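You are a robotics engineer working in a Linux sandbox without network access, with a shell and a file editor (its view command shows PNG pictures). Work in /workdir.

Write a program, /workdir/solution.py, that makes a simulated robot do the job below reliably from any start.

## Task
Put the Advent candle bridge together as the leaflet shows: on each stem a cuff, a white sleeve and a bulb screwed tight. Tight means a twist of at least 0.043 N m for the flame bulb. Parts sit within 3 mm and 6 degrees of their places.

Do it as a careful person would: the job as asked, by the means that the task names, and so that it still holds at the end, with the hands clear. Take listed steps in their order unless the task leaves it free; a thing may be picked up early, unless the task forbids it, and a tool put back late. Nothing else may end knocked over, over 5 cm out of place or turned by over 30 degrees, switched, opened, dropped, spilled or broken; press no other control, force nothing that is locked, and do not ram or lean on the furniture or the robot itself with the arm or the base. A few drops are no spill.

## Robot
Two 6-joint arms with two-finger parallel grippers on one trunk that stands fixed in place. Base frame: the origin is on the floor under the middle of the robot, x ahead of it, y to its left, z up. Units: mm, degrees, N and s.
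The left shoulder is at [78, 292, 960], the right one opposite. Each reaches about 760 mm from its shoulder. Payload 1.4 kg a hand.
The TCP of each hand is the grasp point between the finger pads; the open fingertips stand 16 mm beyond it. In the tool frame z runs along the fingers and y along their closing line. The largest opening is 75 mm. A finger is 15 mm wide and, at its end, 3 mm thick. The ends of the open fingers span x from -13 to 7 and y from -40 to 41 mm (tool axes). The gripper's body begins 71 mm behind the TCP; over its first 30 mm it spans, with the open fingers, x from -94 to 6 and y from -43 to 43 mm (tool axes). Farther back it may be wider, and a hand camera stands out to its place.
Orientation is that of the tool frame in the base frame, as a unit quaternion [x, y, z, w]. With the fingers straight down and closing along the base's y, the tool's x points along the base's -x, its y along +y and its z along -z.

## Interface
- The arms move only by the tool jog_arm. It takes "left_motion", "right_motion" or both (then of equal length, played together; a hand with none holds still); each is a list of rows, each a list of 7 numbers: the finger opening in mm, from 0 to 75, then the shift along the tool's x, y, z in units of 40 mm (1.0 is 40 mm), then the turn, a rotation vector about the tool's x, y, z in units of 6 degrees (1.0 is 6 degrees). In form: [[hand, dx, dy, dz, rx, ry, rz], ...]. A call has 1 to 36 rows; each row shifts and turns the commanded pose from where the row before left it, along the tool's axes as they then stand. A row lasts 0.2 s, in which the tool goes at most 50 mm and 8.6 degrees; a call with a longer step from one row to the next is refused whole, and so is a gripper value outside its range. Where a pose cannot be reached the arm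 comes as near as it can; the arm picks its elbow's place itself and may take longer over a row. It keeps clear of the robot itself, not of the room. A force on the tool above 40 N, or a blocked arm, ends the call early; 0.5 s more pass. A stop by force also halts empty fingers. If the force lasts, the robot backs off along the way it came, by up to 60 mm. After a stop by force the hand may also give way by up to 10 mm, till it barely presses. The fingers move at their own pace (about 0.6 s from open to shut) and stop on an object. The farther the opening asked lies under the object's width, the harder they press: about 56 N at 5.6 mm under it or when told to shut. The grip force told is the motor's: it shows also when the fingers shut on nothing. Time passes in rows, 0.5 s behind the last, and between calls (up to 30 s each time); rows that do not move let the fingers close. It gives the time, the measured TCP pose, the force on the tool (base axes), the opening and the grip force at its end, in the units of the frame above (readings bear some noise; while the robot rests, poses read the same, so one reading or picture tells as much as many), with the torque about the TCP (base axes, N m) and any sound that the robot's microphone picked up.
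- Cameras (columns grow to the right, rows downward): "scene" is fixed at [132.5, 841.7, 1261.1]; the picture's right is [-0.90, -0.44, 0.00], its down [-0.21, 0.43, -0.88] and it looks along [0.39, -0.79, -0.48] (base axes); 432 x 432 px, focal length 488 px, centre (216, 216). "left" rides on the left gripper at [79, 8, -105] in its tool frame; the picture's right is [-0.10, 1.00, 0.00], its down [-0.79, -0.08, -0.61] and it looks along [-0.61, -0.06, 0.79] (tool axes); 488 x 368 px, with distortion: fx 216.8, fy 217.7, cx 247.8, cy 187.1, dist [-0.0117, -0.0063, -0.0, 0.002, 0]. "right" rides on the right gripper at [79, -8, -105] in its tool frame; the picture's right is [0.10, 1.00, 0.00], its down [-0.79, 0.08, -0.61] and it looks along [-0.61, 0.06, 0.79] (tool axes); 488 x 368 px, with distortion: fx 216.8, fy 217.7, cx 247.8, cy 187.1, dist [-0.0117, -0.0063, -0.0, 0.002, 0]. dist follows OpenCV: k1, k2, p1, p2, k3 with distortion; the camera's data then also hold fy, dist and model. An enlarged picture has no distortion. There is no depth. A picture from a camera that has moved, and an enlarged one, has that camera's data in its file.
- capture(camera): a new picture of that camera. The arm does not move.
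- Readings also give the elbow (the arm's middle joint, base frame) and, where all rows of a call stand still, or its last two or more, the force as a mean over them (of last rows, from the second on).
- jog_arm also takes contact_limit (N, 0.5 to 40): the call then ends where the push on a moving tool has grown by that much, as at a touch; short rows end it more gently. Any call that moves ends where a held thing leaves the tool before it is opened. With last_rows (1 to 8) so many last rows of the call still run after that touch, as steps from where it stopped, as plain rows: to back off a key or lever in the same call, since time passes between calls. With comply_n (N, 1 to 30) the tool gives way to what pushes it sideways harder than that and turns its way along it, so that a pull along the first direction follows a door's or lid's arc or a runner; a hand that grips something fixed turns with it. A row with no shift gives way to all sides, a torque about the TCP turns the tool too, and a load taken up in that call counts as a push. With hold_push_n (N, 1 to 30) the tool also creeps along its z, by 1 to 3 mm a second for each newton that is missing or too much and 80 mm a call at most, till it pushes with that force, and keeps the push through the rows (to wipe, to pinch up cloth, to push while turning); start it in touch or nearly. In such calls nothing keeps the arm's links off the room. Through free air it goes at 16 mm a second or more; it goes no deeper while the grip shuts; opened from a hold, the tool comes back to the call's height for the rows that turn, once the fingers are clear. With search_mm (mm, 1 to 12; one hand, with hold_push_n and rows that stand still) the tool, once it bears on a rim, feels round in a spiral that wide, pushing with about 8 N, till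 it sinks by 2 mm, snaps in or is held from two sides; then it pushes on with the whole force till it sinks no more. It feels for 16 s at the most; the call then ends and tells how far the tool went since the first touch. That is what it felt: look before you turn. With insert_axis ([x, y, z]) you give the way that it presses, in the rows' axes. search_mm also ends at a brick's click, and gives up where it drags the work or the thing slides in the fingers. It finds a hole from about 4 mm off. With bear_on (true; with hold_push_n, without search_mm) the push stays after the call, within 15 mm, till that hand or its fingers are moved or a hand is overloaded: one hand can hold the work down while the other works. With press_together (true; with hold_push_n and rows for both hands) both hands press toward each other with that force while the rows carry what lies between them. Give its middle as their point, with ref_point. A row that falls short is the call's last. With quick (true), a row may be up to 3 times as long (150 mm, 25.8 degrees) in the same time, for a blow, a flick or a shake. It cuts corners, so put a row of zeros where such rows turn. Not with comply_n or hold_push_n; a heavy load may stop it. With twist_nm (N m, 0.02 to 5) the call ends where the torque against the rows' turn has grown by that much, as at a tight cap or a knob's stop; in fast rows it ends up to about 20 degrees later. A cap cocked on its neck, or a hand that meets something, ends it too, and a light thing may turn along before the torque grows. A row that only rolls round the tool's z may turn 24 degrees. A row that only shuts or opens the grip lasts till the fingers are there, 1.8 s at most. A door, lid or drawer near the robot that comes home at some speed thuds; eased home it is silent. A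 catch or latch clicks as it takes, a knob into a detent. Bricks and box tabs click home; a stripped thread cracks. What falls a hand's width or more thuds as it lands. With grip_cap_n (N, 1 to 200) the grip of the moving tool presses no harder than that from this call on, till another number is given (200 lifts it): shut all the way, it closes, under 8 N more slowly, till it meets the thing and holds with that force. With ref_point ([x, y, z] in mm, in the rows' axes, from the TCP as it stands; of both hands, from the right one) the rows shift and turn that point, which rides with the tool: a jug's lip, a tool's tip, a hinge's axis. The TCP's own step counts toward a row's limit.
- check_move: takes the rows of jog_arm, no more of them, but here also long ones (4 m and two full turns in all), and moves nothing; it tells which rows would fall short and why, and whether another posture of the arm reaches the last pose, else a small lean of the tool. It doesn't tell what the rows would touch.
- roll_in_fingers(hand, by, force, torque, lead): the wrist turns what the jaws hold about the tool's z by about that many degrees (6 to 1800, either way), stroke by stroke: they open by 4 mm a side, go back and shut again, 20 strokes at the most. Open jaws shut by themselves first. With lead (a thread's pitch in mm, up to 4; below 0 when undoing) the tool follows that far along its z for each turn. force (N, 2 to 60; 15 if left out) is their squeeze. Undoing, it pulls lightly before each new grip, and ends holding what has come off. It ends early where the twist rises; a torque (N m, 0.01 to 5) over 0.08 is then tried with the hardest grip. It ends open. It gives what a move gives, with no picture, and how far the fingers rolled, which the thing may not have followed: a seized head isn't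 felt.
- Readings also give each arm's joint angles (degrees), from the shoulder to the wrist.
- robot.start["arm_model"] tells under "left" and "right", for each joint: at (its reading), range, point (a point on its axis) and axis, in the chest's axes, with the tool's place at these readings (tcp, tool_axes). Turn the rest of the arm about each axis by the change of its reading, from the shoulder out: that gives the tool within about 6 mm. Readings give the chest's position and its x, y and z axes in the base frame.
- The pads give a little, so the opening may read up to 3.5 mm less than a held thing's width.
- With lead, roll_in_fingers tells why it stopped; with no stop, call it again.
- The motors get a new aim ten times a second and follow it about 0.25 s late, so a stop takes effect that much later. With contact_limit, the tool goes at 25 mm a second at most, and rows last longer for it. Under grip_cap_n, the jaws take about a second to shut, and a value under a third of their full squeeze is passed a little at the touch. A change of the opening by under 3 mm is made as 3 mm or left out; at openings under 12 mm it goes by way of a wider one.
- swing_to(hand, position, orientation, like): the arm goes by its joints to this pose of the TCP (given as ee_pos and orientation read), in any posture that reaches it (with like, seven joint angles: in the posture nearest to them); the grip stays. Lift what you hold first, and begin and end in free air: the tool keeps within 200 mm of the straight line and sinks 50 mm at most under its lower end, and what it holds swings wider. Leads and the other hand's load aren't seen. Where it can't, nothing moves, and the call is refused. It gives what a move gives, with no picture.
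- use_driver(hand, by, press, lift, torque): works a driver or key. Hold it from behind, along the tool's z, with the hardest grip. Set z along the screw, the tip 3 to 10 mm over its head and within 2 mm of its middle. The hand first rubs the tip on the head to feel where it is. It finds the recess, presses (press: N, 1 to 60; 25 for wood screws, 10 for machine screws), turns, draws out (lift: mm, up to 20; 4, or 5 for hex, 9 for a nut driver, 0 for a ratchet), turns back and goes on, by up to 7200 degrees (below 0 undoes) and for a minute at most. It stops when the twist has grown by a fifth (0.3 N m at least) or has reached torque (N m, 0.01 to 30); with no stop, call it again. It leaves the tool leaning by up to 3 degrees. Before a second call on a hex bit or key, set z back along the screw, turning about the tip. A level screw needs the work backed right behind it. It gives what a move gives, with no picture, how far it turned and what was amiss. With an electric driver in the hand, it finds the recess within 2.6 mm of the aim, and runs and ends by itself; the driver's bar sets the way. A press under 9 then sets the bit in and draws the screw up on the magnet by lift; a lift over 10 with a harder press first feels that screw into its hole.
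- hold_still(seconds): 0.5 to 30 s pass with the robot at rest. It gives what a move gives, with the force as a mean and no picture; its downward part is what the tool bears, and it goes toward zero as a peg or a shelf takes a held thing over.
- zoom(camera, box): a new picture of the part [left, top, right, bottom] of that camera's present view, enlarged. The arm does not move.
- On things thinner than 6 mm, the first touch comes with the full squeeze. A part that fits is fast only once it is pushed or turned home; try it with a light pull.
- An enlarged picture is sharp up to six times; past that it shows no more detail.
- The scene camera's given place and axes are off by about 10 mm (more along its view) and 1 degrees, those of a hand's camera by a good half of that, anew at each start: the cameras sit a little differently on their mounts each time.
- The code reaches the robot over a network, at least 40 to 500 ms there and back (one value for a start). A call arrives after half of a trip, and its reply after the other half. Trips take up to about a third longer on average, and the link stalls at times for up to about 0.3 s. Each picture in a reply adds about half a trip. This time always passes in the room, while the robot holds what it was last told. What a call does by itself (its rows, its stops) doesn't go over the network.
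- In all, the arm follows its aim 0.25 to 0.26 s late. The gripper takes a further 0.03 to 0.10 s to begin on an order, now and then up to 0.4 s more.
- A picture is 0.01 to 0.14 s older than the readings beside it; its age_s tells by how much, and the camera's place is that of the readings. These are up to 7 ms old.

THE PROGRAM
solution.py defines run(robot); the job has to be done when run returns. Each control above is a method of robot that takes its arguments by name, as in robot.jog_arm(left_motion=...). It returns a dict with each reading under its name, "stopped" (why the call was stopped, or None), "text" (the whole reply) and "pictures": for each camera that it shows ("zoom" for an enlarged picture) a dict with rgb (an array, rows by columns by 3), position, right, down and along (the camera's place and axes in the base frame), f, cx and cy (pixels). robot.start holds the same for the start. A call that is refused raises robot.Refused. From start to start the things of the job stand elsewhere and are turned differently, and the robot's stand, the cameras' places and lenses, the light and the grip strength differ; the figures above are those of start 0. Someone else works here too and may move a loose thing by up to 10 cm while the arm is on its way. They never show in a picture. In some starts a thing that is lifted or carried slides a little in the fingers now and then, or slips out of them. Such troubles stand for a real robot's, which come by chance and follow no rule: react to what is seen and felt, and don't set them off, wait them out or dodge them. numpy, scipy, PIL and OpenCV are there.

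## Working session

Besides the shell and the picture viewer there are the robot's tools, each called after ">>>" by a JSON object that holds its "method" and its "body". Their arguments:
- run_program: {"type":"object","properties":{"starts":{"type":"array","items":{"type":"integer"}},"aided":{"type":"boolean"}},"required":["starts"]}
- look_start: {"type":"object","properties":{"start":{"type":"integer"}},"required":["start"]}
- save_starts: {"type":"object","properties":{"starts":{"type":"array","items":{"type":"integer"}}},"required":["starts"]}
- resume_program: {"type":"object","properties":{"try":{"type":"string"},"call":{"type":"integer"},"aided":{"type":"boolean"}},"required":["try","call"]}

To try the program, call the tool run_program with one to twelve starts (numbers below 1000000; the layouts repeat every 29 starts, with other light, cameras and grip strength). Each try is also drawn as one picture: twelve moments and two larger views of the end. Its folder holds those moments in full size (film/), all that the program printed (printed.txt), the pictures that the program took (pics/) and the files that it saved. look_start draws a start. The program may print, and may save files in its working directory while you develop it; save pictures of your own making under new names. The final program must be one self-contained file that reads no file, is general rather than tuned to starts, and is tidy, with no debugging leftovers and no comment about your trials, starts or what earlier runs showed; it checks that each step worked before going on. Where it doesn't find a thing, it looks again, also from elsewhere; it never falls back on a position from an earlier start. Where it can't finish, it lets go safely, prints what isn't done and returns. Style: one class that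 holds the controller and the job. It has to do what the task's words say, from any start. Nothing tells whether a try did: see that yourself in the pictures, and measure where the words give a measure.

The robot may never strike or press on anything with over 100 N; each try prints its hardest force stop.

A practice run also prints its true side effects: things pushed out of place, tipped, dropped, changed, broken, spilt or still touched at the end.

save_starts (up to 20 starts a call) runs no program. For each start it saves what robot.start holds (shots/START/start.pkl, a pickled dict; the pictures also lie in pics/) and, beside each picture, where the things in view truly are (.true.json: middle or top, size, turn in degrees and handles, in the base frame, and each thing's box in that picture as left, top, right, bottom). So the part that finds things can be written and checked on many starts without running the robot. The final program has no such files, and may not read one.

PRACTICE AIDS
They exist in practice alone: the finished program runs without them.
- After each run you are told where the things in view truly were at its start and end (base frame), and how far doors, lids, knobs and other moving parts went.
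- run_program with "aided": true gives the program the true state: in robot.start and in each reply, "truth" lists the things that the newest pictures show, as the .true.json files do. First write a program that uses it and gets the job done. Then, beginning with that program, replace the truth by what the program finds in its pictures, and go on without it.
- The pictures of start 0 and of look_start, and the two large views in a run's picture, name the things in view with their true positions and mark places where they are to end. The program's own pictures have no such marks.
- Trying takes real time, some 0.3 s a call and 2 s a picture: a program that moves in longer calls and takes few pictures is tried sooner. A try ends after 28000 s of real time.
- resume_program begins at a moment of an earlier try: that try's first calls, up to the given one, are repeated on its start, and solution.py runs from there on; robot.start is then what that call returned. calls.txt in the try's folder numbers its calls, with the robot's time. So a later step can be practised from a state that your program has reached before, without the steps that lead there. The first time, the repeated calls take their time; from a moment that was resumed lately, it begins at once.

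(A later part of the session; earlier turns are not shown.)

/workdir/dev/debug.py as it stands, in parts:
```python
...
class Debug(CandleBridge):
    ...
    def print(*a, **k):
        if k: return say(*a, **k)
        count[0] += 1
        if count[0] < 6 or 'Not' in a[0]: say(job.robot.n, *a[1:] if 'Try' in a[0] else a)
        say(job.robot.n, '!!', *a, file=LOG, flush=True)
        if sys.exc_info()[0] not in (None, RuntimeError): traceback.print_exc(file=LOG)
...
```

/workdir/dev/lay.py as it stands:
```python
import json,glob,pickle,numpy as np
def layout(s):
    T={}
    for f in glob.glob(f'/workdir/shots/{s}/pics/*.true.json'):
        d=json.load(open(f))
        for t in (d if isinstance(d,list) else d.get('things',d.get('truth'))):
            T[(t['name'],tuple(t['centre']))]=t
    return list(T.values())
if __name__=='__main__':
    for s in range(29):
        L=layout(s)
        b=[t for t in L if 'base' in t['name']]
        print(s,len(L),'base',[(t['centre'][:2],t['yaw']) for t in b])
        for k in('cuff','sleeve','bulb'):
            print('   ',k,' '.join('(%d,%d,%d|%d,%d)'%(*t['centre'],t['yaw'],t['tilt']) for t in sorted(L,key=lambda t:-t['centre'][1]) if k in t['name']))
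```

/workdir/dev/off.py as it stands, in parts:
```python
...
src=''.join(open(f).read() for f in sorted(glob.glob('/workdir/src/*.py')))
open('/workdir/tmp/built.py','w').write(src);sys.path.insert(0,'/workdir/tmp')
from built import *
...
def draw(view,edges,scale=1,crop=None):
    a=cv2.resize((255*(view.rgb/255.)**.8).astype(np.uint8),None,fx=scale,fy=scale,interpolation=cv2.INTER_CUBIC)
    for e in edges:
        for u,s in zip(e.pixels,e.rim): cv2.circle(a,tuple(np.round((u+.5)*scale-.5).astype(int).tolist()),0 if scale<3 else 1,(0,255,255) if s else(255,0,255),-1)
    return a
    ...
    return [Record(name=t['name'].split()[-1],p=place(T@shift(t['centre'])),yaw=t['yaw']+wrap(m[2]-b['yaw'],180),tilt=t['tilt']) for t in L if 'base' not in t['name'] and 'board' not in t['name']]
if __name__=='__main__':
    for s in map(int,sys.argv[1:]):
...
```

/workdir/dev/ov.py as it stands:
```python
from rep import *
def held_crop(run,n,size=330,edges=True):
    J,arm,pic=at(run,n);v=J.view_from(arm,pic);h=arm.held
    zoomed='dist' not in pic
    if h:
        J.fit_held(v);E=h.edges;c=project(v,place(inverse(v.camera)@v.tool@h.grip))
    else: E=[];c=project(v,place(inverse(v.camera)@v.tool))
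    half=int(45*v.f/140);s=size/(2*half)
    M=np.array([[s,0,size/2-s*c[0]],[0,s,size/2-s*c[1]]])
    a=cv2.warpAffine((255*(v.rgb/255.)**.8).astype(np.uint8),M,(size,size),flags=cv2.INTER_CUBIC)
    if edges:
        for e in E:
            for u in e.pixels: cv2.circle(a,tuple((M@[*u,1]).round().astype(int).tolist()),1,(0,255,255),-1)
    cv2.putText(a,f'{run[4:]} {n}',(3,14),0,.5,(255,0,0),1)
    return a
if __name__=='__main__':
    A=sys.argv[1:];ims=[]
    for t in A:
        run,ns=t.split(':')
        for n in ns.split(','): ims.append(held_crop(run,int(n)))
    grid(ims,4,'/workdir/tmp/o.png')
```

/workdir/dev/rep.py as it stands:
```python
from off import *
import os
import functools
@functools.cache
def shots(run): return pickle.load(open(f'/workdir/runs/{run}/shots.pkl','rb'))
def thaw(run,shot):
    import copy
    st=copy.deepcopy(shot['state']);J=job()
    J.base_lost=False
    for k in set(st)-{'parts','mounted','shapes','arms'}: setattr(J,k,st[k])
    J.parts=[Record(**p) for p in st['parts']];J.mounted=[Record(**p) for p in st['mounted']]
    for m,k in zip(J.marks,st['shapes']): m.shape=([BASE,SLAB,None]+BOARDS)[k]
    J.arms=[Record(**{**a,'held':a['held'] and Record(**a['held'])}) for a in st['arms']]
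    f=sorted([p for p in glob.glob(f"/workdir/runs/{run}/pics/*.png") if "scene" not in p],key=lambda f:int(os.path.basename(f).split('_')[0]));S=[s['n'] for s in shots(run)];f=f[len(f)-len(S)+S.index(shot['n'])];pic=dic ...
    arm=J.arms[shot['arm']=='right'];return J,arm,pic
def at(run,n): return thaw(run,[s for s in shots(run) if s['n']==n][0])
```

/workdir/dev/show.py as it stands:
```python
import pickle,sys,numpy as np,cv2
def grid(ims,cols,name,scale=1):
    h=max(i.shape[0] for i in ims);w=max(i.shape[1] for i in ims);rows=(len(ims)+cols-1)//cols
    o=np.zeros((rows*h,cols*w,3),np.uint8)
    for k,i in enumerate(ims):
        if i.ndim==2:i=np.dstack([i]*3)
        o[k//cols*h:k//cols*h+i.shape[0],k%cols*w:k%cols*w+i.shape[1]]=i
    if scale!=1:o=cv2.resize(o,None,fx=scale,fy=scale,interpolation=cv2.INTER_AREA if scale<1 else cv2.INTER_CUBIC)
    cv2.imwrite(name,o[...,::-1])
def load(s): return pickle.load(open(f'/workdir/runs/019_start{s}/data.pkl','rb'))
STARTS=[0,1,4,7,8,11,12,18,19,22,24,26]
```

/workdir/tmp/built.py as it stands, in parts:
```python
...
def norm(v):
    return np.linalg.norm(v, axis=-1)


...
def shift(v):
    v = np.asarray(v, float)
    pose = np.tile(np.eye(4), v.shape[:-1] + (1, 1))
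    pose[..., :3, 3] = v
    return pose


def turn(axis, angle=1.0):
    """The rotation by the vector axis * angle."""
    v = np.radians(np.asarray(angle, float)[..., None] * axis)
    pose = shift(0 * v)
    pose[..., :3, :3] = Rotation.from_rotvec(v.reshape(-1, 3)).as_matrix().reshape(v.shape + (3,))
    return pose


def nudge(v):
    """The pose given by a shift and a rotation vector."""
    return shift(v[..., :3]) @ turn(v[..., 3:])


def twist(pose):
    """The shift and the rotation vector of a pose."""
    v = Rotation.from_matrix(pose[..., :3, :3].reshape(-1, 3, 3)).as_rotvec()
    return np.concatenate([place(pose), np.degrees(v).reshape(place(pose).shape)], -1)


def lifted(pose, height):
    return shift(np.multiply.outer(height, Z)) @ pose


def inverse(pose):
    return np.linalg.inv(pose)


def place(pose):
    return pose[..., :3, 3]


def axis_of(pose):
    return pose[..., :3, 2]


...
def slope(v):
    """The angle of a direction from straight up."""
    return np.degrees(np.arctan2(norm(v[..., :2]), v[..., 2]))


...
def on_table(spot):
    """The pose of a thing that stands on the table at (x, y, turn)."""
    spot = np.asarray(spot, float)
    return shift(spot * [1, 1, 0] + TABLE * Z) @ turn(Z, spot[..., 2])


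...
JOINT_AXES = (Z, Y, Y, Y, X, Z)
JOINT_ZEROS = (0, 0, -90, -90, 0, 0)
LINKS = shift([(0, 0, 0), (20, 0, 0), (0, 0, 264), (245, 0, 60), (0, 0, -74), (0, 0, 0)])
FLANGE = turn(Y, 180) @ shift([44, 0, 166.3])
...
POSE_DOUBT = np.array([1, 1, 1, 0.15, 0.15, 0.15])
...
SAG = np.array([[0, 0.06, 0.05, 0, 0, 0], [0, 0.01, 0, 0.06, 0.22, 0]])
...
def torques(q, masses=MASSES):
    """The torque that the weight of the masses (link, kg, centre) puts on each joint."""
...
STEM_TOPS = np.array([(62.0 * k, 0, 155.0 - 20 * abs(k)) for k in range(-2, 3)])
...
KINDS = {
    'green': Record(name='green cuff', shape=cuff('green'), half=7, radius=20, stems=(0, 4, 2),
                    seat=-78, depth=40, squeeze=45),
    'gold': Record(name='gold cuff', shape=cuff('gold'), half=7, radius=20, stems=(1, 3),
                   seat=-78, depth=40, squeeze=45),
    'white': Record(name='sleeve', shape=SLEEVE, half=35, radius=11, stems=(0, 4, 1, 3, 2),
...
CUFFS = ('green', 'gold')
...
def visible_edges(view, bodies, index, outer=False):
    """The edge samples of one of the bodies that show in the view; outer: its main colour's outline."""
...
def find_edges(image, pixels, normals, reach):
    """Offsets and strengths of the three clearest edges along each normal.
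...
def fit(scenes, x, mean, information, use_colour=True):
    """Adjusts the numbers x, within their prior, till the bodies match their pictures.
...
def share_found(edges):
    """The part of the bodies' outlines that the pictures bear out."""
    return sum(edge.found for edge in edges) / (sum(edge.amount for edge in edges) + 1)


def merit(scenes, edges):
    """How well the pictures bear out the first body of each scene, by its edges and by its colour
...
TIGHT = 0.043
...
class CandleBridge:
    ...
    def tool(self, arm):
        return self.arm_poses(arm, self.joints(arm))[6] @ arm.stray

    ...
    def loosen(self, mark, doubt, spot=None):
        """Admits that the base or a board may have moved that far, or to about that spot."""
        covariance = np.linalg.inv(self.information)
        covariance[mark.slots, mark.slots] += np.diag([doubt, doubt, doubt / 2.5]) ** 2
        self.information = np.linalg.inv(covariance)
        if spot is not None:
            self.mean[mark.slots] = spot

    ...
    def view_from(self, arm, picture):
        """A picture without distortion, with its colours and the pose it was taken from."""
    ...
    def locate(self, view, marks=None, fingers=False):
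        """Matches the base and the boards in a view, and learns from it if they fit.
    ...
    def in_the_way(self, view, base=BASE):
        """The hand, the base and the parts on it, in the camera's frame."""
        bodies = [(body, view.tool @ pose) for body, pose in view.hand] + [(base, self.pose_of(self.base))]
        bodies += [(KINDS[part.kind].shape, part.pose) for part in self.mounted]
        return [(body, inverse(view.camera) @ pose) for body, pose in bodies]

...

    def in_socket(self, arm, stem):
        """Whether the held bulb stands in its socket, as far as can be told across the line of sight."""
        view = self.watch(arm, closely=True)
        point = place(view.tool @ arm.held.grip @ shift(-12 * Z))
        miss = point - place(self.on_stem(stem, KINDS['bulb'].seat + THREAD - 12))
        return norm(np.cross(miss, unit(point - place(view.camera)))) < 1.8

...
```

```bash
cd /workdir/dev && export OMP_NUM_THREADS=1 && cat > ba0.py <<'E'
from rep import *
import built
base=built.POSE_DOUBT.copy()
for r in sys.argv[1:]:
    run='025_start'+r;S=shots(run);out=[]
    first=[s for s in S if s['state']['shapes'][0]==0 and min(s['state']['shapes'][1:])>2][0]
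    for s in [s for s in S if 'dist' in s['pic']][:125]:
        best=None
        for k in (1.5,5):
            built.POSE_DOUBT[:]=base*k
            if s['n']<first['n']:
                t=dict(s,state=dict(first['state'],reply=s['state']['reply'],arms=s['state']['arms']));J,arm,pic=thaw(run,t)
            else: J,arm,pic=thaw(run,s)
            v=J.view_from(arm,pic);J.loosen(J.base,1);J.locate(v);sh=share_found(v.edges)
            if best is None or sh>best[0]+.02: best=(sh,J,v,arm)
            if sh>.85: break
        sh,J,v,arm=best
        if sh<.7 or not v.located: continue
        bodies=[(i,m.shape,np.eye(4)) for i,m in enumerate(J.marks)]+[(0,KINDS[p.kind].shape,lifted(shift(STEM_TOPS[p.stem]),p.height)) for p in J.mounted]
        lens=J.lens(v,J.mean)
        def scenes(x):
            fw=inverse(v.camera@nudge(x[:,:6]))
            return [(v,[(b,fw@on_table(x[:,6+3*i:9+3*i])@p) for i,b,p in bodies]+[(b,inverse(lens)@p) for b,p in v.hand],range(len(bodies)))]
        x0=np.r_[np.zeros(6),J.mean[60:]];P=np.diag(np.r_[[1.5]*3,[.3]*3,[1,1,.4]*3]**-2.)
        x,H,E=fit(scenes,x0,x0,P,False)
        out.append(dict(n=s['n'],arm=arm.name,q=v.q,aim=arm.aim,cam=v.camera,x=x,H=H,g=P@(x-x0),lens=v.lens,share=sh,mean=J.mean,why=s['why'],truth=J.reply.get('truth',[]),survey=s['n']<first['n']))
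    pickle.dump(out,open(f'/workdir/tmp/ba{r}.pkl','wb'));print(run,len(out),flush=True)
E
time (python ba0.py 6 0 1 2 3 5 > ../tmp/a.txt 2>&1 & python ba0.py 7 9 10 13 18 26 > ../tmp/b.txt 2>&1; wait); cat ../tmp/a.txt ../tmp/b.txt
```

```text
025_start6 121
025_start0 123
025_start1 125
025_start2 122
025_start3 113
025_start5 116
025_start7 120
025_start9 121
025_start10 123
025_start13 113
025_start18 121
025_start26 123
real	7m29.407s
user	14m35.161s
sys	0m2.076s
```

```bash
cd /workdir/dev && export OMP_NUM_THREADS=1 && cat > ba1.py <<'E'
from off import *
import built
STS=[0,1,2,3,5,6,7,9,10,13,18,26]
DATA={s:pickle.load(open(f'/workdir/tmp/ba{s}.pkl','rb')) for s in STS}
# parameter groups per arm: name -> sigmas
G0=dict(off=[1.5,1.5,1.5,3,3,3],sag=[.01,.1,.1,.3,.8,.8],play=[.15]*6,mount=[10,6,6,.4,.8,.1],cam=[6,6,6,.5,.5,.5])
MID=np.array([0,40,90,30,0,0.])
def camera(d,P):
    q=d['q'];tq=torques(q);g=lambda k:P.get(k,np.zeros(6))
    e=g('off')+g('sag')*tq+g('play')*np.tanh(tq/.05)+g('gain')*(q-MID)/57.3+g('sin')*np.sin(np.radians(q))+g('cos')*np.cos(np.radians(q))+g('sin2')*np.sin(np.radians(2*q))+g('cos2')*np.cos(np.radians(2*q))+g('dir')*np.tanh((d['aim']-q+SAG[0]+SAG[1]*tq)/.1)
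    qq=q+e;side=1 if d['arm']=='left' else -1
    T=shift([60,300*side,960])@nudge(g('mount'))
    for j in range(6):
        T=T@LINKS[j]
        if f'L{j}' in P: T=T@nudge(P[f'L{j}'])
        T=T@turn(JOINT_AXES[j],qq[...,j]+JOINT_ZEROS[j])
    at=place(d['lens'])
    return T@FLANGE@shift(at)@nudge(g('cam'))@shift(-at)@d['lens']
def solve(s,G,noise=(.6,.1),say=False):
    D=DATA[s];keys=list(G);sig=np.concatenate([G[k] for k in keys]).astype(float);n=len(sig)
    ep=[0]
    for a,b in zip(D,D[1:]):
        ep.append(ep[-1]+int(bool({'in_socket','confirm','recover'}&set(b['why'])) or abs(a['x'][6:9]-b['x'][6:9]).max()>8))
    E=ep[-1]+1;N=2*n+6+3*E
    th=np.zeros(N);th[2*n:2*n+6]=D[-1]['x'][9:]
    for d,e in zip(D,ep): th[2*n+6+3*e:2*n+9+3*e]=d['x'][6:9]
    for k,a in enumerate((0,30)):
        for i,key in enumerate(['off','sag','play','mount','cam']): th[k*n+6*keys.index(key):k*n+6*keys.index(key)+6]=D[-1]['mean'][a+6*i:a+6*i+6]
    Ni=np.diag(np.repeat(noise,3)**-2.);wts=np.ones(len(D))
    for it in range(3):
        A=np.zeros((N,N));b=np.zeros(N);pr=np.r_[sig,sig]**-2.;A[np.arange(2*n),np.arange(2*n)]=pr;b[:2*n]=-pr*th[:2*n];cost=pr@th[:2*n]**2;R=[]
        for e in range(1,E):
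            i=2*n+6+3*e;dd=th[i:i+3]-th[i-3:i];w=np.array([1,1,6.])/(1.5**2 if abs(dd).max()<6 else 900);Jm=np.zeros((3,N));Jm[:,i:i+3]=np.eye(3);Jm[:,i-3:i]=-np.eye(3);A+=Jm.T*w@Jm;b-=Jm.T*w@dd
        for m,(d,e) in enumerate(zip(D,ep)):
            k=int(d['arm']=='right');p=th[k*n:(k+1)*n]+1e-3*np.eye(n+1,n,-1)
            y=twist(inverse(d['cam'])@camera(d,{key:p[:,6*i:6*i+6] for i,key in enumerate(keys)}))
            idx=np.r_[k*n:(k+1)*n,2*n+6+3*e:2*n+9+3*e,2*n:2*n+6];Jm=np.zeros((15,n+9));Jm[:6,:n]=(y[1:]-y[0]).T/1e-3;Jm[6:,n:]=np.eye(9)
            H=d['H']/2+1e-6*np.eye(15);r=np.r_[y[0],th[idx[n:]]]-d['x']-np.linalg.solve(H+1e-2*np.eye(15),d['g']/2)
            K=np.linalg.solve(H[:6,:6]+Ni,H[:6]);W=H-H[:,:6]@K;c=r@W@r;w=1/(1+c/25) if it else 1
            A[np.ix_(idx,idx)]+=w*Jm.T@W@Jm;b[idx]-=w*Jm.T@W@r;cost+=25*np.log1p(c/25)+np.linalg.slogdet(H[:6,:6]+Ni)[1]-np.linalg.slogdet(Ni)[1]
            R.append((c,-K@r))
        th+=np.linalg.solve(A+1e-9*np.eye(N),b)
    ev=cost+np.linalg.slogdet(A+1e-9*np.eye(N))[1]-np.log(pr).sum()
    return ev,th[:2*n].reshape(2,-1,6),R,keys
if __name__=='__main__':
    LK={f'L{j}':[1.5,1.5,1.5,.01,.01,.01] for j in range(1,6)};LR={f'L{j}':[.01,.01,.01,.3,.3,.3] for j in range(1,6)}
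    M=dict(now={},gain=dict(gain=[1]*6),sincos=dict(sin=[1]*6,cos=[1]*6),sin2=dict(sin2=[.5]*6,cos2=[.5]*6),dir=dict(dir=[.2]*6),len=LK,rot=LR,sag=dict(sag=[.1,.3,.3,1,2,2]),play=dict(play=[.6]*6))
    for name in sys.argv[1:]:
        ev=[solve(s,{**G0,**M[name]})[0] for s in STS[:6]];print(name,np.round(ev),round(sum(ev)),flush=True)
E
time (python ba1.py now gain sincos sin2 dir > ../tmp/a.txt 2>&1 & python ba1.py len rot sag play > ../tmp/b.txt 2>&1; wait); cat ../tmp/a.txt ../tmp/b.txt
```

```text
now [3492. 3082. 3744. 3004. 2903. 3077.] 19302
gain [3523. 3110. 3764. 3024. 2930. 3110.] 19460
sincos [3547. 3130. 3746. 3035. 2943. 3120.] 19520
sin2 [3543. 3142. 3735. 3046. 2944. 3116.] 19527
dir [3374. 2937. 3689. 2841. 2816. 2928.] 18586
len [3475. 3100. 3778. 3003. 2923. 3048.] 19327
rot [3485. 3112. 3769. 3024. 2917. 3071.] 19378
sag [3505. 3096. 3759. 3019. 2916. 3092.] 19387
play [3501. 3088. 3751. 3015. 2913. 3085.] 19353
real	0m13.666s
user	0m25.402s
sys	0m0.178s
```

```bash
cd /workdir/dev && export OMP_NUM_THREADS=1 && cat > ba2.py <<'E'
from ba1 import *
G={**G0,'dir':[.3]*6};TH=[]
for s in STS:
    ev,th,R,keys=solve(s,G);TH+=list(th)
    big=[(d['n'],d['arm'][0],d['q'].round().astype(int).tolist(),round(c),e.round(1).tolist(),d['why'][-2:]) for d,(c,e) in zip(DATA[s],R) if c>45]
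    print(s,len(R),'median',np.median([c for c,e in R]).round(1),'rms',np.sqrt(np.mean([e**2 for c,e in R],0)))
    for b in big[:4]: print('    ',*b)
TH=np.array(TH)
for i,k in enumerate(keys): print(k,'mean',TH[:,i].mean(0),'sd',TH[:,i].std(0))
E
python ba2.py
```

```text
0 123 median 6.7 rms [0.84 0.79 0.78 0.09 0.13 0.11]
     146 r [70, 65, 45, 29, -20, -11] 74 [1.5, 1.1, -2.3, 0.1, 0.3, -0.2] ['look', 'look']
     153 r [71, 65, 44, 31, -21, -11] 123 [2.8, 1.1, -2.9, 0.2, 0.5, -0.2] ['look', 'look']
     589 r [23, 49, 45, 81, 3, -40] 51 [0.6, -2.7, -1.3, 0.4, 0.1, -0.1] ['look', 'look']
     592 r [14, 44, 86, 6, 14, 15] 45 [0.6, -0.5, 2.3, -0.1, 0.1, -0.1] ['look', 'look']
1 125 median 3.6 rms [0.44 0.4  0.39 0.05 0.06 0.08]
     75 l [-5, 17, 122, 30, 2, 5] 68 [-0.0, -1.0, -0.6, 0.1, 0.1, -0.4] ['look', 'look']
     82 l [-6, 17, 122, 30, 4, 6] 54 [-1.1, -1.1, -0.3, 0.1, 0.0, -0.3] ['look', 'look']
     400 r [4, 13, 116, 28, 5, 4] 83 [0.8, -0.9, -0.6, 0.1, -0.1, 0.3] ['look', 'look']
     407 r [4, 13, 116, 28, 4, 4] 80 [0.6, -1.1, -0.8, 0.1, -0.1, 0.4] ['look', 'look']
2 122 median 12.3 rms [1.23 0.64 1.2  0.09 0.14 0.11]
     38 r [31, 13, 94, 65, -3, -16] 83 [1.0, -0.4, 0.8, 0.0, -0.1, 0.4] ['survey', 'survey']
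     47 r [26, 18, 87, 73, -10, -76] 78 [0.2, 0.1, 0.7, 0.2, 0.1, 0.1] ['survey', 'survey']
     83 r [35, 26, 100, 21, 8, 9] 49 [0.8, -0.1, 2.3, 0.0, 0.0, 0.1] ['look', 'look']
     96 r [34, 23, 95, 29, 7, 10] 51 [1.9, 0.4, 2.4, -0.0, 0.2, -0.0] ['look', 'look']
3 113 median 4.9 rms [0.55 0.62 0.71 0.05 0.08 0.08]
     84 l [17, 41, 84, 47, 10, 64] 46 [0.8, 1.2, 1.4, -0.0, 0.1, -0.2] ['look', 'look']
     186 r [-7, 13, 127, 33, 1, 7] 115 [-0.5, -2.3, -1.4, 0.0, -0.0, 0.6] ['look', 'look']
     453 l [-70, 62, 49, 62, 16, -100] 64 [-0.3, -0.8, 1.2, -0.1, -0.2, 0.2] ['look', 'look']
     460 l [-70, 61, 50, 62, 17, -100] 159 [1.5, -0.8, 4.4, -0.1, 0.3, 0.2] ['look', 'look']
5 116 median 5.1 rms [0.72 0.51 0.74 0.07 0.1  0.07]
     20 l [-1, 27, 78, 53, -3, -9] 51 [1.4, 1.0, -1.7, 0.0, 0.1, 0.1] ['survey', 'survey']
     103 l [-2, 62, 45, 57, -6, -19] 86 [3.0, 1.2, -1.6, -0.0, 0.2, -0.2] ['look', 'look']
     191 l [-60, 61, 52, 36, 23, 32] 56 [0.1, -0.7, -3.1, -0.0, 0.1, -0.0] ['look', 'look']
     198 l [-60, 62, 51, 38, 24, 31] 74 [-1.6, -1.4, -3.0, 0.0, 0.1, -0.2] ['look', 'look']
6 121 median 4.6 rms [0.94 0.57 0.66 0.07 0.09 0.05]
     71 l [22, 40, 86, 46, 19, 67] 70 [-0.1, 0.1, 1.5, 0.1, -0.0, -0.1] ['look', 'look']
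     78 l [21, 41, 84, 48, 20, 67] 80 [0.3, 0.6, 2.1, 0.1, 0.0, -0.1] ['look', 'look']
     1003 r [-2, 75, 34, 64, 36, -96] 102 [-4.3, 2.2, 0.2, -0.2, -0.3, -0.1] ['look', 'look']
     1011 r [-2, 77, 31, 67, 36, -94] 203 [-5.5, 2.1, 2.3, -0.3, -0.4, -0.1] ['look', 'look']
7 120 median 5.4 rms [0.44 0.39 0.58 0.05 0.06 0.06]
     192 l [-15, 48, 73, 61, 31, 97] 57 [0.0, 0.5, 2.0, 0.1, -0.1, 0.0] ['look', 'look']
     199 l [-15, 48, 73, 62, 31, 97] 51 [0.1, 0.3, 1.6, 0.1, -0.1, -0.0] ['look', 'look']
9 121 median 4.5 rms [0.37 0.35 0.4  0.04 0.05 0.05]
     178 l [17, 35, 94, 45, 8, 73] 50 [0.4, 0.2, 1.0, 0.1, 0.0, 0.0] ['look', 'look']
     185 l [17, 34, 95, 44, 9, 73] 47 [0.2, 0.0, 0.9, 0.1, 0.0, 0.0] ['look', 'look']
10 123 median 6.7 rms [0.66 0.45 0.69 0.07 0.07 0.1 ]
     36 r [31, 13, 94, 65, -2, -16] 55 [-2.1, 0.8, -2.1, -0.0, -0.1, -0.2] ['survey', 'survey']
     39 r [22, 28, 78, 82, -13, 57] 52 [-0.6, -1.0, -1.8, 0.2, -0.0, -0.3] ['survey', 'survey']
     45 r [27, 18, 87, 73, -10, -76] 52 [-0.5, 1.4, -0.1, -0.2, -0.0, -0.2] ['survey', 'survey']
     48 r [1, 27, 78, 53, 3, 8] 60 [-2.1, 1.2, -1.2, -0.1, 0.0, -0.3] ['survey', 'survey']
13 113 median 4.1 rms [0.37 0.39 0.42 0.05 0.05 0.06]
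     211 r [11, 18, 121, 39, 5, -18] 76 [-0.4, -1.4, -1.0, 0.1, -0.0, 0.4] ['look', 'look']
18 121 median 4.2 rms [0.52 0.46 0.46 0.05 0.06 0.07]
     85 r [-11, 8, 134, 14, 3, 32] 83 [1.4, -2.1, -0.7, 0.2, 0.0, 0.3] ['look', 'look']
     490 l [3, 24, 109, 54, -49, 78] 74 [1.4, -0.1, 0.1, 0.0, -0.1, -0.2] ['look', 'look']
     492 l [2, 30, 111, 47, -49, 79] 99 [1.7, 0.1, 0.5, 0.0, -0.1, -0.3] ['look', 'look']
     676 r [-25, 68, 45, 74, 27, -67] 47 [-2.9, -1.4, 0.3, 0.1, -0.3, -0.2] ['look', 'look']
26 123 median 5.6 rms [0.54 0.47 0.51 0.06 0.07 0.08]
     9 l [-31, 12, 95, 65, 2, 16] 88 [-1.2, 0.5, 2.5, -0.1, 0.0, 0.0] ['survey', 'survey']
     18 l [-26, 18, 87, 72, 10, 76] 105 [-1.8, -0.7, 1.4, 0.1, -0.3, -0.1] ['survey', 'survey']
     30 l [27, 17, 89, 74, 0, -12] 46 [-0.8, 0.6, -0.1, 0.1, -0.0, -0.3] ['survey', 'survey']
     71 r [37, 17, 104, 24, -9, -7] 68 [-1.2, 0.1, 0.2, 0.1, -0.2, -0.1] ['look', 'look']
off mean [ 0.03  0.44  0.02  0.32 -0.34 -0.52] sd [0.53 0.41 0.41 2.43 1.26 1.67]
sag mean [ 0.    0.04  0.01  0.25  0.43 -0.  ] sd [0.   0.01 0.02 0.06 0.23 0.05]
play mean [ 0.    0.    0.    0.1   0.09 -0.  ] sd [0.   0.   0.   0.04 0.06 0.04]
mount mean [-0.03  0.02  0.3   0.03 -0.93  0.  ] sd [6.05 2.26 1.78 0.16 0.32 0.  ]
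cam mean [ 0.52  1.01 -0.45  0.   -0.03 -0.01] sd [5.44 2.76 5.51 0.29 0.38 0.07]
dir mean [-0.14 -0.05 -0.   -0.02 -0.05 -0.04] sd [0.02 0.02 0.01 0.02 0.02 0.02]
```

```bash
cd /workdir/dev && export OMP_NUM_THREADS=1 && cat > ba3.py <<'E'
from ba1 import *
G={**G0,'dir':[.15,.05,.02,.05,.05,.05]}
LK=lambda a:{f'L{j}':[a,a,a,.01,.01,.01] for j in range(1,6)};LR=lambda a:{f'L{j}':[.01,.01,.01,a,a,a] for j in range(1,6)}
M=dict(now={},gain=dict(gain=[.5]*6),sincos=dict(sin=[.4]*6,cos=[.4]*6),sin2=dict(sin2=[.2]*6,cos2=[.2]*6),len=LK(1),rot=LR(.2),mount=dict(mount=[10,6,6,.4,1,1]),cam=dict(cam=[6,6,6,1.5,1.5,1.5]),off=dict(off=[3,3,3,3,3,3]))
ev0=np.array([solve(s,G)[0] for s in STS]);print(STS)
for name in sys.argv[1:]:
    ev=np.array([solve(s,{**G,**M[name]})[0] for s in STS])-ev0;print(name,np.round(ev),round(sum(ev)),flush=True)
E
(python ba3.py gain sincos sin2 mount cam > ../tmp/a.txt 2>&1 & python ba3.py len rot off > ../tmp/b.txt 2>&1; wait); cat ../tmp/a.txt ../tmp/b.txt
```

```text
[0, 1, 2, 3, 5, 6, 7, 9, 10, 13, 18, 26]
gain [ 9. 28. 17.  9. 26. 19. 27. 32.  9. 30. 30. 28.] 265
sincos [18. 35. -5.  7. 21. 19. 35. 37.  9. 42. 42. 39.] 299
sin2 [ 17.  38. -20.  16.  23.  16.  39.  36.  22.  43.  44.  41.] 314
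mount [ 1.  0. -1.  1.  1. -0.  0.  1.  2.  0.  0.  0.] 6
cam [9. 7. 7. 7. 8. 9. 8. 8. 8. 8. 7. 8.] 93
[0, 1, 2, 3, 5, 6, 7, 9, 10, 13, 18, 26]
len [-28.  17.  29.  -8.  14. -40.   5.  11. -11.   6.   2.  18.] 14
rot [-25.  26.   8.  13.  21.  -3.  26.  23.  17.  11.  18.  19.] 155
off [ 9.  7.  8.  7.  9.  7.  7.  8. 14.  7.  7.  7.] 97
```

```bash
cd /workdir
cp -r src tmp/src_v2; cd dev && export OMP_NUM_THREADS=1 && cat > hb0.py <<'E'
# cache views with held parts
from rep import *
for r in sys.argv[1:]:
    run='025_start'+r;out=[];prev=None;first=None;stray=None
    for s in shots(run):
        a=s['state']['arms'][s['arm']=='right'];h=a['held']
        if not h: continue
        if 'fetch' in s['why']: first=h['taken']
        J,arm,pic=thaw(run,s);t=first if axis_of(first)@axis_of(h['taken'])>0 else first@turn(Y,180)
        v=J.view_from(arm,pic)
        if 'dist' in pic: J.loosen(J.base,.4);J.locate(v)
        T=[x for x in J.reply['truth'] if KINDS[h['kind']].name.split()[-1] in x['name']]
        b=[x for x in J.reply['truth'] if 'base' in x['name']]
        p=place(v.tool@t);T=min(T,key=lambda x:norm(x['centre']-p)) if T else None
        out.append(dict(run=run,n=s['n'],zoom='dist' not in pic,taken=t,kind=h['kind'],tool=v.tool,truth=T,fetch='fetch' in s['why'],why=s['why'],logged=h['grip'],off=b and np.r_[J.mean[60:62]-b[0]['centre'][:2],0]))
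    pickle.dump(out,open(f'/workdir/tmp/hb{r}.pkl','wb'));print(run,len(out),sum(o['zoom'] for o in out))
E
time (python hb0.py 6 0 1 2 3 5 > ../tmp/a.txt 2>&1 & python hb0.py 7 9 10 13 18 26 > ../tmp/b.txt 2>&1; wait); cat ../tmp/a.txt ../tmp/b.txt | tr '\n' ';'
```

```text
025_start6 80 24;025_start0 90 29;025_start1 78 20;025_start2 104 36;025_start3 74 21;025_start5 74 20;Traceback (most recent call last):;  File "/workdir/dev/hb0.py", line 9, in <module>;    J,arm,pic=thaw(run,s);t=first if axis_of(first)@axis_of(h['taken'])>0 else first@turn(Y,180);              ~~~~^^^^^^^;  File "/workdir/dev/rep.py", line 8, in thaw;    st=copy.deepcopy(shot['state']);J=job();                                      ~~~^^;  File "/workdir/dev/off.py", line 11, in job;    return CandleBridge(types.SimpleNamespace(start={'left_opening':75,'right_opening':75}));           ^^^^^^^^^^^^;NameError: name 'CandleBridge' is not defined;
real	1m39.885s
user	1m39.236s
sys	0m0.539s
```

```bash
cd /workdir/dev && export OMP_NUM_THREADS=1 && python - <<'E'
s=open('off.py').read()
s=s.replace("open('/workdir/tmp/built.py','w').write(src);","import os\nif open('/workdir/tmp/built.py').read()!=src: open(f'/workdir/tmp/b{os.getpid()}','w').write(src);os.replace(f'/workdir/tmp/b{os.getpid()}','/workdir/tmp/built.py')\n")
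open('off.py','w').write(s)
E
(python hb0.py 7 9 10 > ../tmp/a.txt 2>&1 & python hb0.py 13 18 26 > ../tmp/b.txt 2>&1; wait); cat ../tmp/a.txt ../tmp/b.txt | tr '\n' ';'
python - <<'E'
from off import *
np.set_printoptions(precision=1)
# first zoom of each mount: how good is the blind grip (taken) against truth
for r in [0,1,2,3,5,6,7,9,10,13,18,26]:
    D=pickle.load(open(f'/workdir/tmp/hb{r}.pkl','rb'));new=False;out=[]
    for d in D:
        new|=d['fetch']
        if new and d['zoom'] and d['truth'] and len(d['off']):
            new=False;P=d['tool']@d['taken'];tt=min(d['truth']['tilt'],180-d['truth']['tilt']);e=inverse(P)[:3,:3]@(d['truth']['centre']+d['off']-place(P))
            if norm(e)>3.5 or abs(tt-slope(axis_of(P)))>3.5: out.append(f"{d['n']} {d['kind']} e{e} tilt {tt} vs {slope(axis_of(P)):.0f}")
    print(r,' | '.join(out))
E
```

```text
025_start7 101 32;025_start9 78 23;025_start10 72 20;025_start13 78 24;025_start18 95 29;025_start26 76 21;0 101 green e[ 0.3 -0.7 -5.1] tilt 4 vs 3 | 708 bulb e[3.6 3.5 7.9] tilt 15 vs 1
1 88 green e[-3.  -2.2 -0.8] tilt 1 vs 1 | 555 bulb e[ 3.   1.5 -2.5] tilt 2 vs 1
2 84 green e[-2.7  2.6  1.2] tilt 0 vs 0 | 240 gold e[-3.2  1.6 -0.6] tilt 1 vs 1 | 432 bulb e[-1.9  0.1  0.5] tilt 4 vs 0 | 848 bulb e[ 1.3  0.9 10.3] tilt 8 vs 1
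3 553 bulb e[-0.5 -0.1 -1.2] tilt 1 vs 7
5 147 green e[ 0.5  0.4 -0.4] tilt 0 vs 4
6 244 white e[ 2.9 -3.6  0.1] tilt 1 vs 2 | 1040 bulb e[ 2.  -0.2  5.1] tilt 1 vs 1
7 236 white e[-3.3 -1.7  1.7] tilt 13 vs 13 | 313 white e[-2.8 -0.4 -2.5] tilt 1 vs 0 | 488 bulb e[ 2.4  1.  -3. ] tilt 1 vs 1 | 688 bulb e[ 1.6  2.  -3.7] tilt 1 vs 2
9 118 green e[-0.2 -2.5 -7.8] tilt 1 vs 2 | 513 bulb e[ 0.8 -0.  -6.8] tilt 2 vs 10 | 884 bulb e[ 0.  -1.8  5.2] tilt 1 vs 2
10 298 white e[ 1.2 -4.   0.4] tilt 0 vs 1 | 396 bulb e[ 0.7  0.3 -0.7] tilt 7 vs 1 | 476 bulb e[ 1.  -0.2 -5.5] tilt 1 vs 2 | 637 bulb e[ 1.  -0.9 -5.4] tilt 1 vs 0
13 698 bulb e[ 1.4 -2.4  2.7] tilt 1 vs 1
18 321 white e[ 4.2 -0.2 -1.6] tilt 1 vs 1 | 611 bulb e[ 1.8 -0.1 -3.5] tilt 3 vs 3 | 695 bulb e[-1.6  1.   2.3] tilt 6 vs 1 | 741 bulb e[1.  1.1 7.7] tilt 2 vs 2
26 412 bulb e[ 0.1  3.2 -1.8] tilt 3 vs 1 | 492 bulb e[-1.2 -2.2  4.1] tilt 1 vs 1
```

```bash
cd /workdir/dev && export OMP_NUM_THREADS=1 && cat > hb1.py <<'E'
from rep import *
np.set_printoptions(precision=1)
def cands(J,view,taken):
    held=view.arm.held;body,from_tool=KINDS[held.kind].shape,inverse(view.camera)@view.tool
    others=[o for o in J.in_the_way(view) if o[0] is not body];axis=axis_of(taken)
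    centred=shift(place(taken)*[1,0,1])@turn(Y,np.degrees(np.arctan2(axis[0],axis[2])));out=[]
    pivot=shift([-2,0,6])
    starts=[(0,0,0)]+[(s,p,0) for s in (0,-6,6) for p in (0,-12,12,-30,30) if s or p]+[(s,0,a) for s in (0,8) for a in (-12,12)]+[(-12,0,0),(12,0,0)]
    for sl,p,a in starts:
        st=pivot@turn(Y,p)@inverse(pivot)@centred@shift(sl*Z)@turn(X,a)
        grip=lambda x: shift(x[...,:3])@st@turn(x[...,3:]@[X,Y])
        scenes=lambda x:[(view,[(body,from_tool@grip(x))]+others,[0])]
        spread=np.array([2,.6 if not a else 2,2,2 if not a else 4,4])
        x,_,E=fit(scenes,np.zeros(5),np.zeros(5),np.diag(spread**-2.),False)
        e=E[0];sharp=0
        if len(e.points):
            o,s=find_edges(view.rgb,e.pixels,e.normals,2);sharp=(e.weights*e.rim)@(s*(abs(o-e.swell)<1.2)).max(1)/(e.amount+1)
        out.append(dict(start=(sl,p,a),grip=grip(x),share=share_found(E),sharp=sharp,merit=merit(scenes(x[None]),E),amount=e.amount))
    return out
if __name__=='__main__':
  for r in sys.argv[1:]:
    D=pickle.load(open(f'/workdir/tmp/hb{r}.pkl','rb'));D=[d for d in D if d['zoom']]
    for d in D:
        J,arm,pic=at(d['run'],d['n']);v=J.view_from(arm,pic);d['c']=cands(J,v,d['taken'])
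    pickle.dump(D,open(f'/workdir/tmp/hc{r}.pkl','wb'))
E
time (python hb1.py 6 0 1 2 3 5 > ../tmp/a.txt 2>&1 & python hb1.py 7 9 10 13 18 26 > ../tmp/b.txt 2>&1; wait); cat ../tmp/a.txt ../tmp/b.txt
cat > hb2.py <<'E'
from off import *
np.set_printoptions(precision=1)
D=[d for r in [0,1,2,3,5,6,7,9,10,13,18,26] for d in pickle.load(open(f'/workdir/tmp/hc{r}.pkl','rb')) if d['truth'] and len(d['off'])]
def err(d,g):
    P=d['tool']@g;tt=min(d['truth']['tilt'],180-d['truth']['tilt']);return norm(d['truth']['centre']+d['off']-place(P)),abs(tt-slope(axis_of(P)))
def far(d,c):
    w=twist(inverse(d['taken'])@c['grip']);return norm(w[:3])/10+np.degrees(np.arccos(min(1,axis_of(d['taken'])@axis_of(c['grip']))))/20
if __name__=='__main__':
  for kind in ('cuff','white','bulb'):
    K=[d for d in D if d['kind']==kind or kind=='cuff' and d['kind'] in CUFFS];print(kind,len(K))
    def show(name,f):
        e=np.array([err(d,f(d)) for d in K]);print('  ',name,'median',np.median(e,0),'bad',((e[:,0]>4.5)|(e[:,1]>5)).sum())
    show('taken',lambda d:d['taken']);show('first',lambda d:d['c'][0]['grip'])
    for key,w in (('share',0),('share',.1),('share',.2),('sharp',0),('sharp',.05),('sharp',.1),('merit',0),('merit',.2)): show(f'{key} {w}',lambda d:max(d['c'],key=lambda c:c[key]-w*far(d,c))['grip'])
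    print('   best share pct',np.percentile([max(c['share'] for c in d['c']) for d in K],[0,5,10,25,50,75])*100)
E
python hb2.py
```

```text
cuff 66
   taken median [2.1 0.5] bad 5
   first median [1.4 0.3] bad 0
   share 0 median [1.3 0.3] bad 0
   share 0.1 median [1.3 0.3] bad 0
   share 0.2 median [1.3 0.3] bad 0
   sharp 0 median [1.4 0.3] bad 0
   sharp 0.05 median [1.3 0.3] bad 0
   sharp 0.1 median [1.3 0.3] bad 0
   merit 0 median [1.3 0.3] bad 0
   merit 0.2 median [1.3 0.3] bad 0
   best share pct [69.4 77.7 80.2 87.  91.5 95.1]
white 72
   taken median [2.4 0.5] bad 5
   first median [1.6 0.5] bad 1
   share 0 median [1.8 0.6] bad 5
   share 0.1 median [1.6 0.5] bad 3
   share 0.2 median [1.6 0.5] bad 2
   sharp 0 median [1.7 0.5] bad 5
   sharp 0.05 median [1.6 0.5] bad 5
   sharp 0.1 median [1.6 0.5] bad 4
   merit 0 median [1.8 0.5] bad 6
   merit 0.2 median [1.6 0.5] bad 3
   best share pct [63.1 73.5 77.2 79.4 83.  88.6]
bulb 161
   taken median [2.7 1.2] bad 49
   first median [2.3 1.5] bad 37
   share 0 median [2.1 1.2] bad 21
   share 0.1 median [1.9 1.2] bad 23
   share 0.2 median [1.9 1.2] bad 23
   sharp 0 median [2.  1.2] bad 15
   sharp 0.05 median [1.9 1.2] bad 19
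   sharp 0.1 median [1.9 1.2] bad 19
   merit 0 median [1.9 1.2] bad 18
   merit 0.2 median [1.8 1.2] bad 19
   best share pct [46.3 70.6 76.3 82.8 88.2 92. ]
real	1m42.130s
user	3m20.597s
sys	0m0.362s
```

```bash
cd /workdir/dev && export OMP_NUM_THREADS=1 && cat > hb3.py <<'E'
from hb2 import *
from rep import *
ims=[]
for d in D:
    if d['kind'] in CUFFS: continue
    c=max(d['c'],key=lambda c:c['share']-.12*far(d,c));e=err(d,c['grip'])
    if e[0]>4.5 or e[1]>5:
        g=min(d['c'],key=lambda c:err(d,c['grip'])[0]+err(d,c['grip'])[1]);a=axis_of(c['grip'])
        print(d['run'][9:],d['n'],d['kind'],'lean %d'%np.degrees(np.arctan2(-a[0],-a[2])),np.array(e),c['start'],'%.2f %.2f'%(c['share'],c['sharp']),'| truest',np.array(err(d,g['grip'])),g['start'],'%.2f %.2f'%(g['share'],g['sharp']))
        if len(ims)<16 and (d['run'][9:]!='2' or d['n'] in (848,855)):
            J,arm,pic=at(d['run'],d['n']);v=J.view_from(arm,pic);ft=inverse(v.camera)@v.tool
            E=visible_edges(v,[(KINDS[d['kind']].shape,ft@c['grip'])]+[o for o in J.in_the_way(v) if o[0] is not KINDS[d['kind']].shape],0);a=cv2.resize(draw(v,[E]),(360,270));cv2.putText(a,f"{d['run'][9:]} {d['n']}",(3,14),0,.5,(255,0,0),1);ims.append(a)
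grid(ims,4,'/workdir/tmp/o.png')
E
python hb3.py
```

```text
0 708 bulb lean -51 [ 5.6 13.9] (6, 0, 0) 0.53 0.33 | truest [0.9 1.6] (8, 0, 12) 0.56 0.39
0 715 bulb lean -36 [16.   0.1] (-6, 12, 0) 0.70 0.37 | truest [5.1 1.1] (8, 0, 12) 0.51 0.33
0 718 bulb lean -50 [23.8 13.4] (-12, 0, 0) 0.72 0.44 | truest [3.8 1.4] (8, 0, 12) 0.51 0.33
0 724 bulb lean -53 [ 9.6 13.4] (0, -12, 0) 0.61 0.39 | truest [1.5 2.3] (8, 0, 12) 0.72 0.52
0 728 bulb lean -46 [20.6  9.9] (-12, 0, 0) 0.69 0.42 | truest [4.  1.4] (8, 0, 12) 0.50 0.35
0 732 bulb lean -54 [ 9.5 11.4] (0, 0, 0) 0.54 0.34 | truest [5.3 2.1] (8, 0, 12) 0.37 0.24
1 478 bulb lean 73 [1.5 5.5] (0, 0, 0) 0.84 0.51 | truest [2.7 1.3] (6, 0, 0) 0.74 0.52
2 439 bulb lean 69 [8.3 1.7] (0, 0, 0) 0.84 0.51 | truest [6.5 3.3] (6, 0, 0) 0.22 0.18
2 445 bulb lean 59 [8.7 7.9] (0, -12, 0) 0.78 0.47 | truest [8.  0.5] (0, 0, 0) 0.70 0.46
2 452 bulb lean 72 [5.2 5.7] (6, 0, 0) 0.73 0.37 | truest [5.5 0.4] (0, 0, 0) 0.52 0.29
2 848 bulb lean -51 [9.7 2.1] (0, 0, 12) 0.71 0.41 | truest [3.  0.5] (8, 0, -12) 0.45 0.26
3 557 bulb lean -60 [2.5 5. ] (0, 0, 0) 0.85 0.57 | truest [2.  2.3] (0, 12, 0) 0.71 0.51
5 668 bulb lean 60 [1.9 5.2] (0, 0, 0) 0.87 0.57 | truest [1.9 5.2] (0, 0, 0) 0.87 0.57
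7 270 white lean 17 [5.4 2.1] (6, 0, 0) 0.63 0.43 | truest [0.9 0.1] (0, 0, 0) 0.60 0.35
7 278 white lean 27 [3.7 6.3] (6, 12, 0) 0.81 0.51 | truest [1.4 1.8] (0, 0, 12) 0.51 0.32
7 688 bulb lean -48 [5.6 2.3] (0, 0, 0) 0.68 0.49 | truest [1.8 3.1] (-6, 0, 0) 0.54 0.36
7 881 bulb lean 87 [5.5 3. ] (0, 0, 0) 0.80 0.50 | truest [2.  0.6] (6, 12, 0) 0.55 0.31
9 513 bulb lean 77 [1.  5.2] (-6, 0, 0) 0.85 0.58 | truest [0.9 0.3] (-6, -12, 0) 0.89 0.66
9 517 bulb lean 77 [2.5 5.5] (-6, 0, 0) 0.84 0.60 | truest [2.5 1.3] (-6, -12, 0) 0.86 0.67
10 480 bulb lean -45 [4.8 0.4] (0, 0, 0) 0.91 0.76 | truest [0.9 0.2] (-6, 0, 0) 0.96 0.77
10 637 bulb lean -80 [5.1 0.5] (6, 0, 0) 0.93 0.66 | truest [1.3 0.3] (-6, 0, 0) 0.93 0.67
18 493 bulb lean -38 [13.6 40.9] (0, 12, 0) 0.46 0.36 | truest [ 5.8 20.2] (6, 30, 0) 0.35 0.29
18 497 bulb lean -51 [18.4 32.1] (-6, 0, 0) 0.62 0.41 | truest [17.5  5.2] (6, -30, 0) 0.33 0.17
18 710 bulb lean 64 [1.7 7.1] (0, -12, 0) 0.74 0.42 | truest [1.4 0.8] (0, 12, 0) 0.58 0.30
26 255 white lean 18 [5.5 1.9] (8, 0, 12) 0.84 0.59 | truest [1.7 2. ] (0, 0, -12) 0.65 0.45
```

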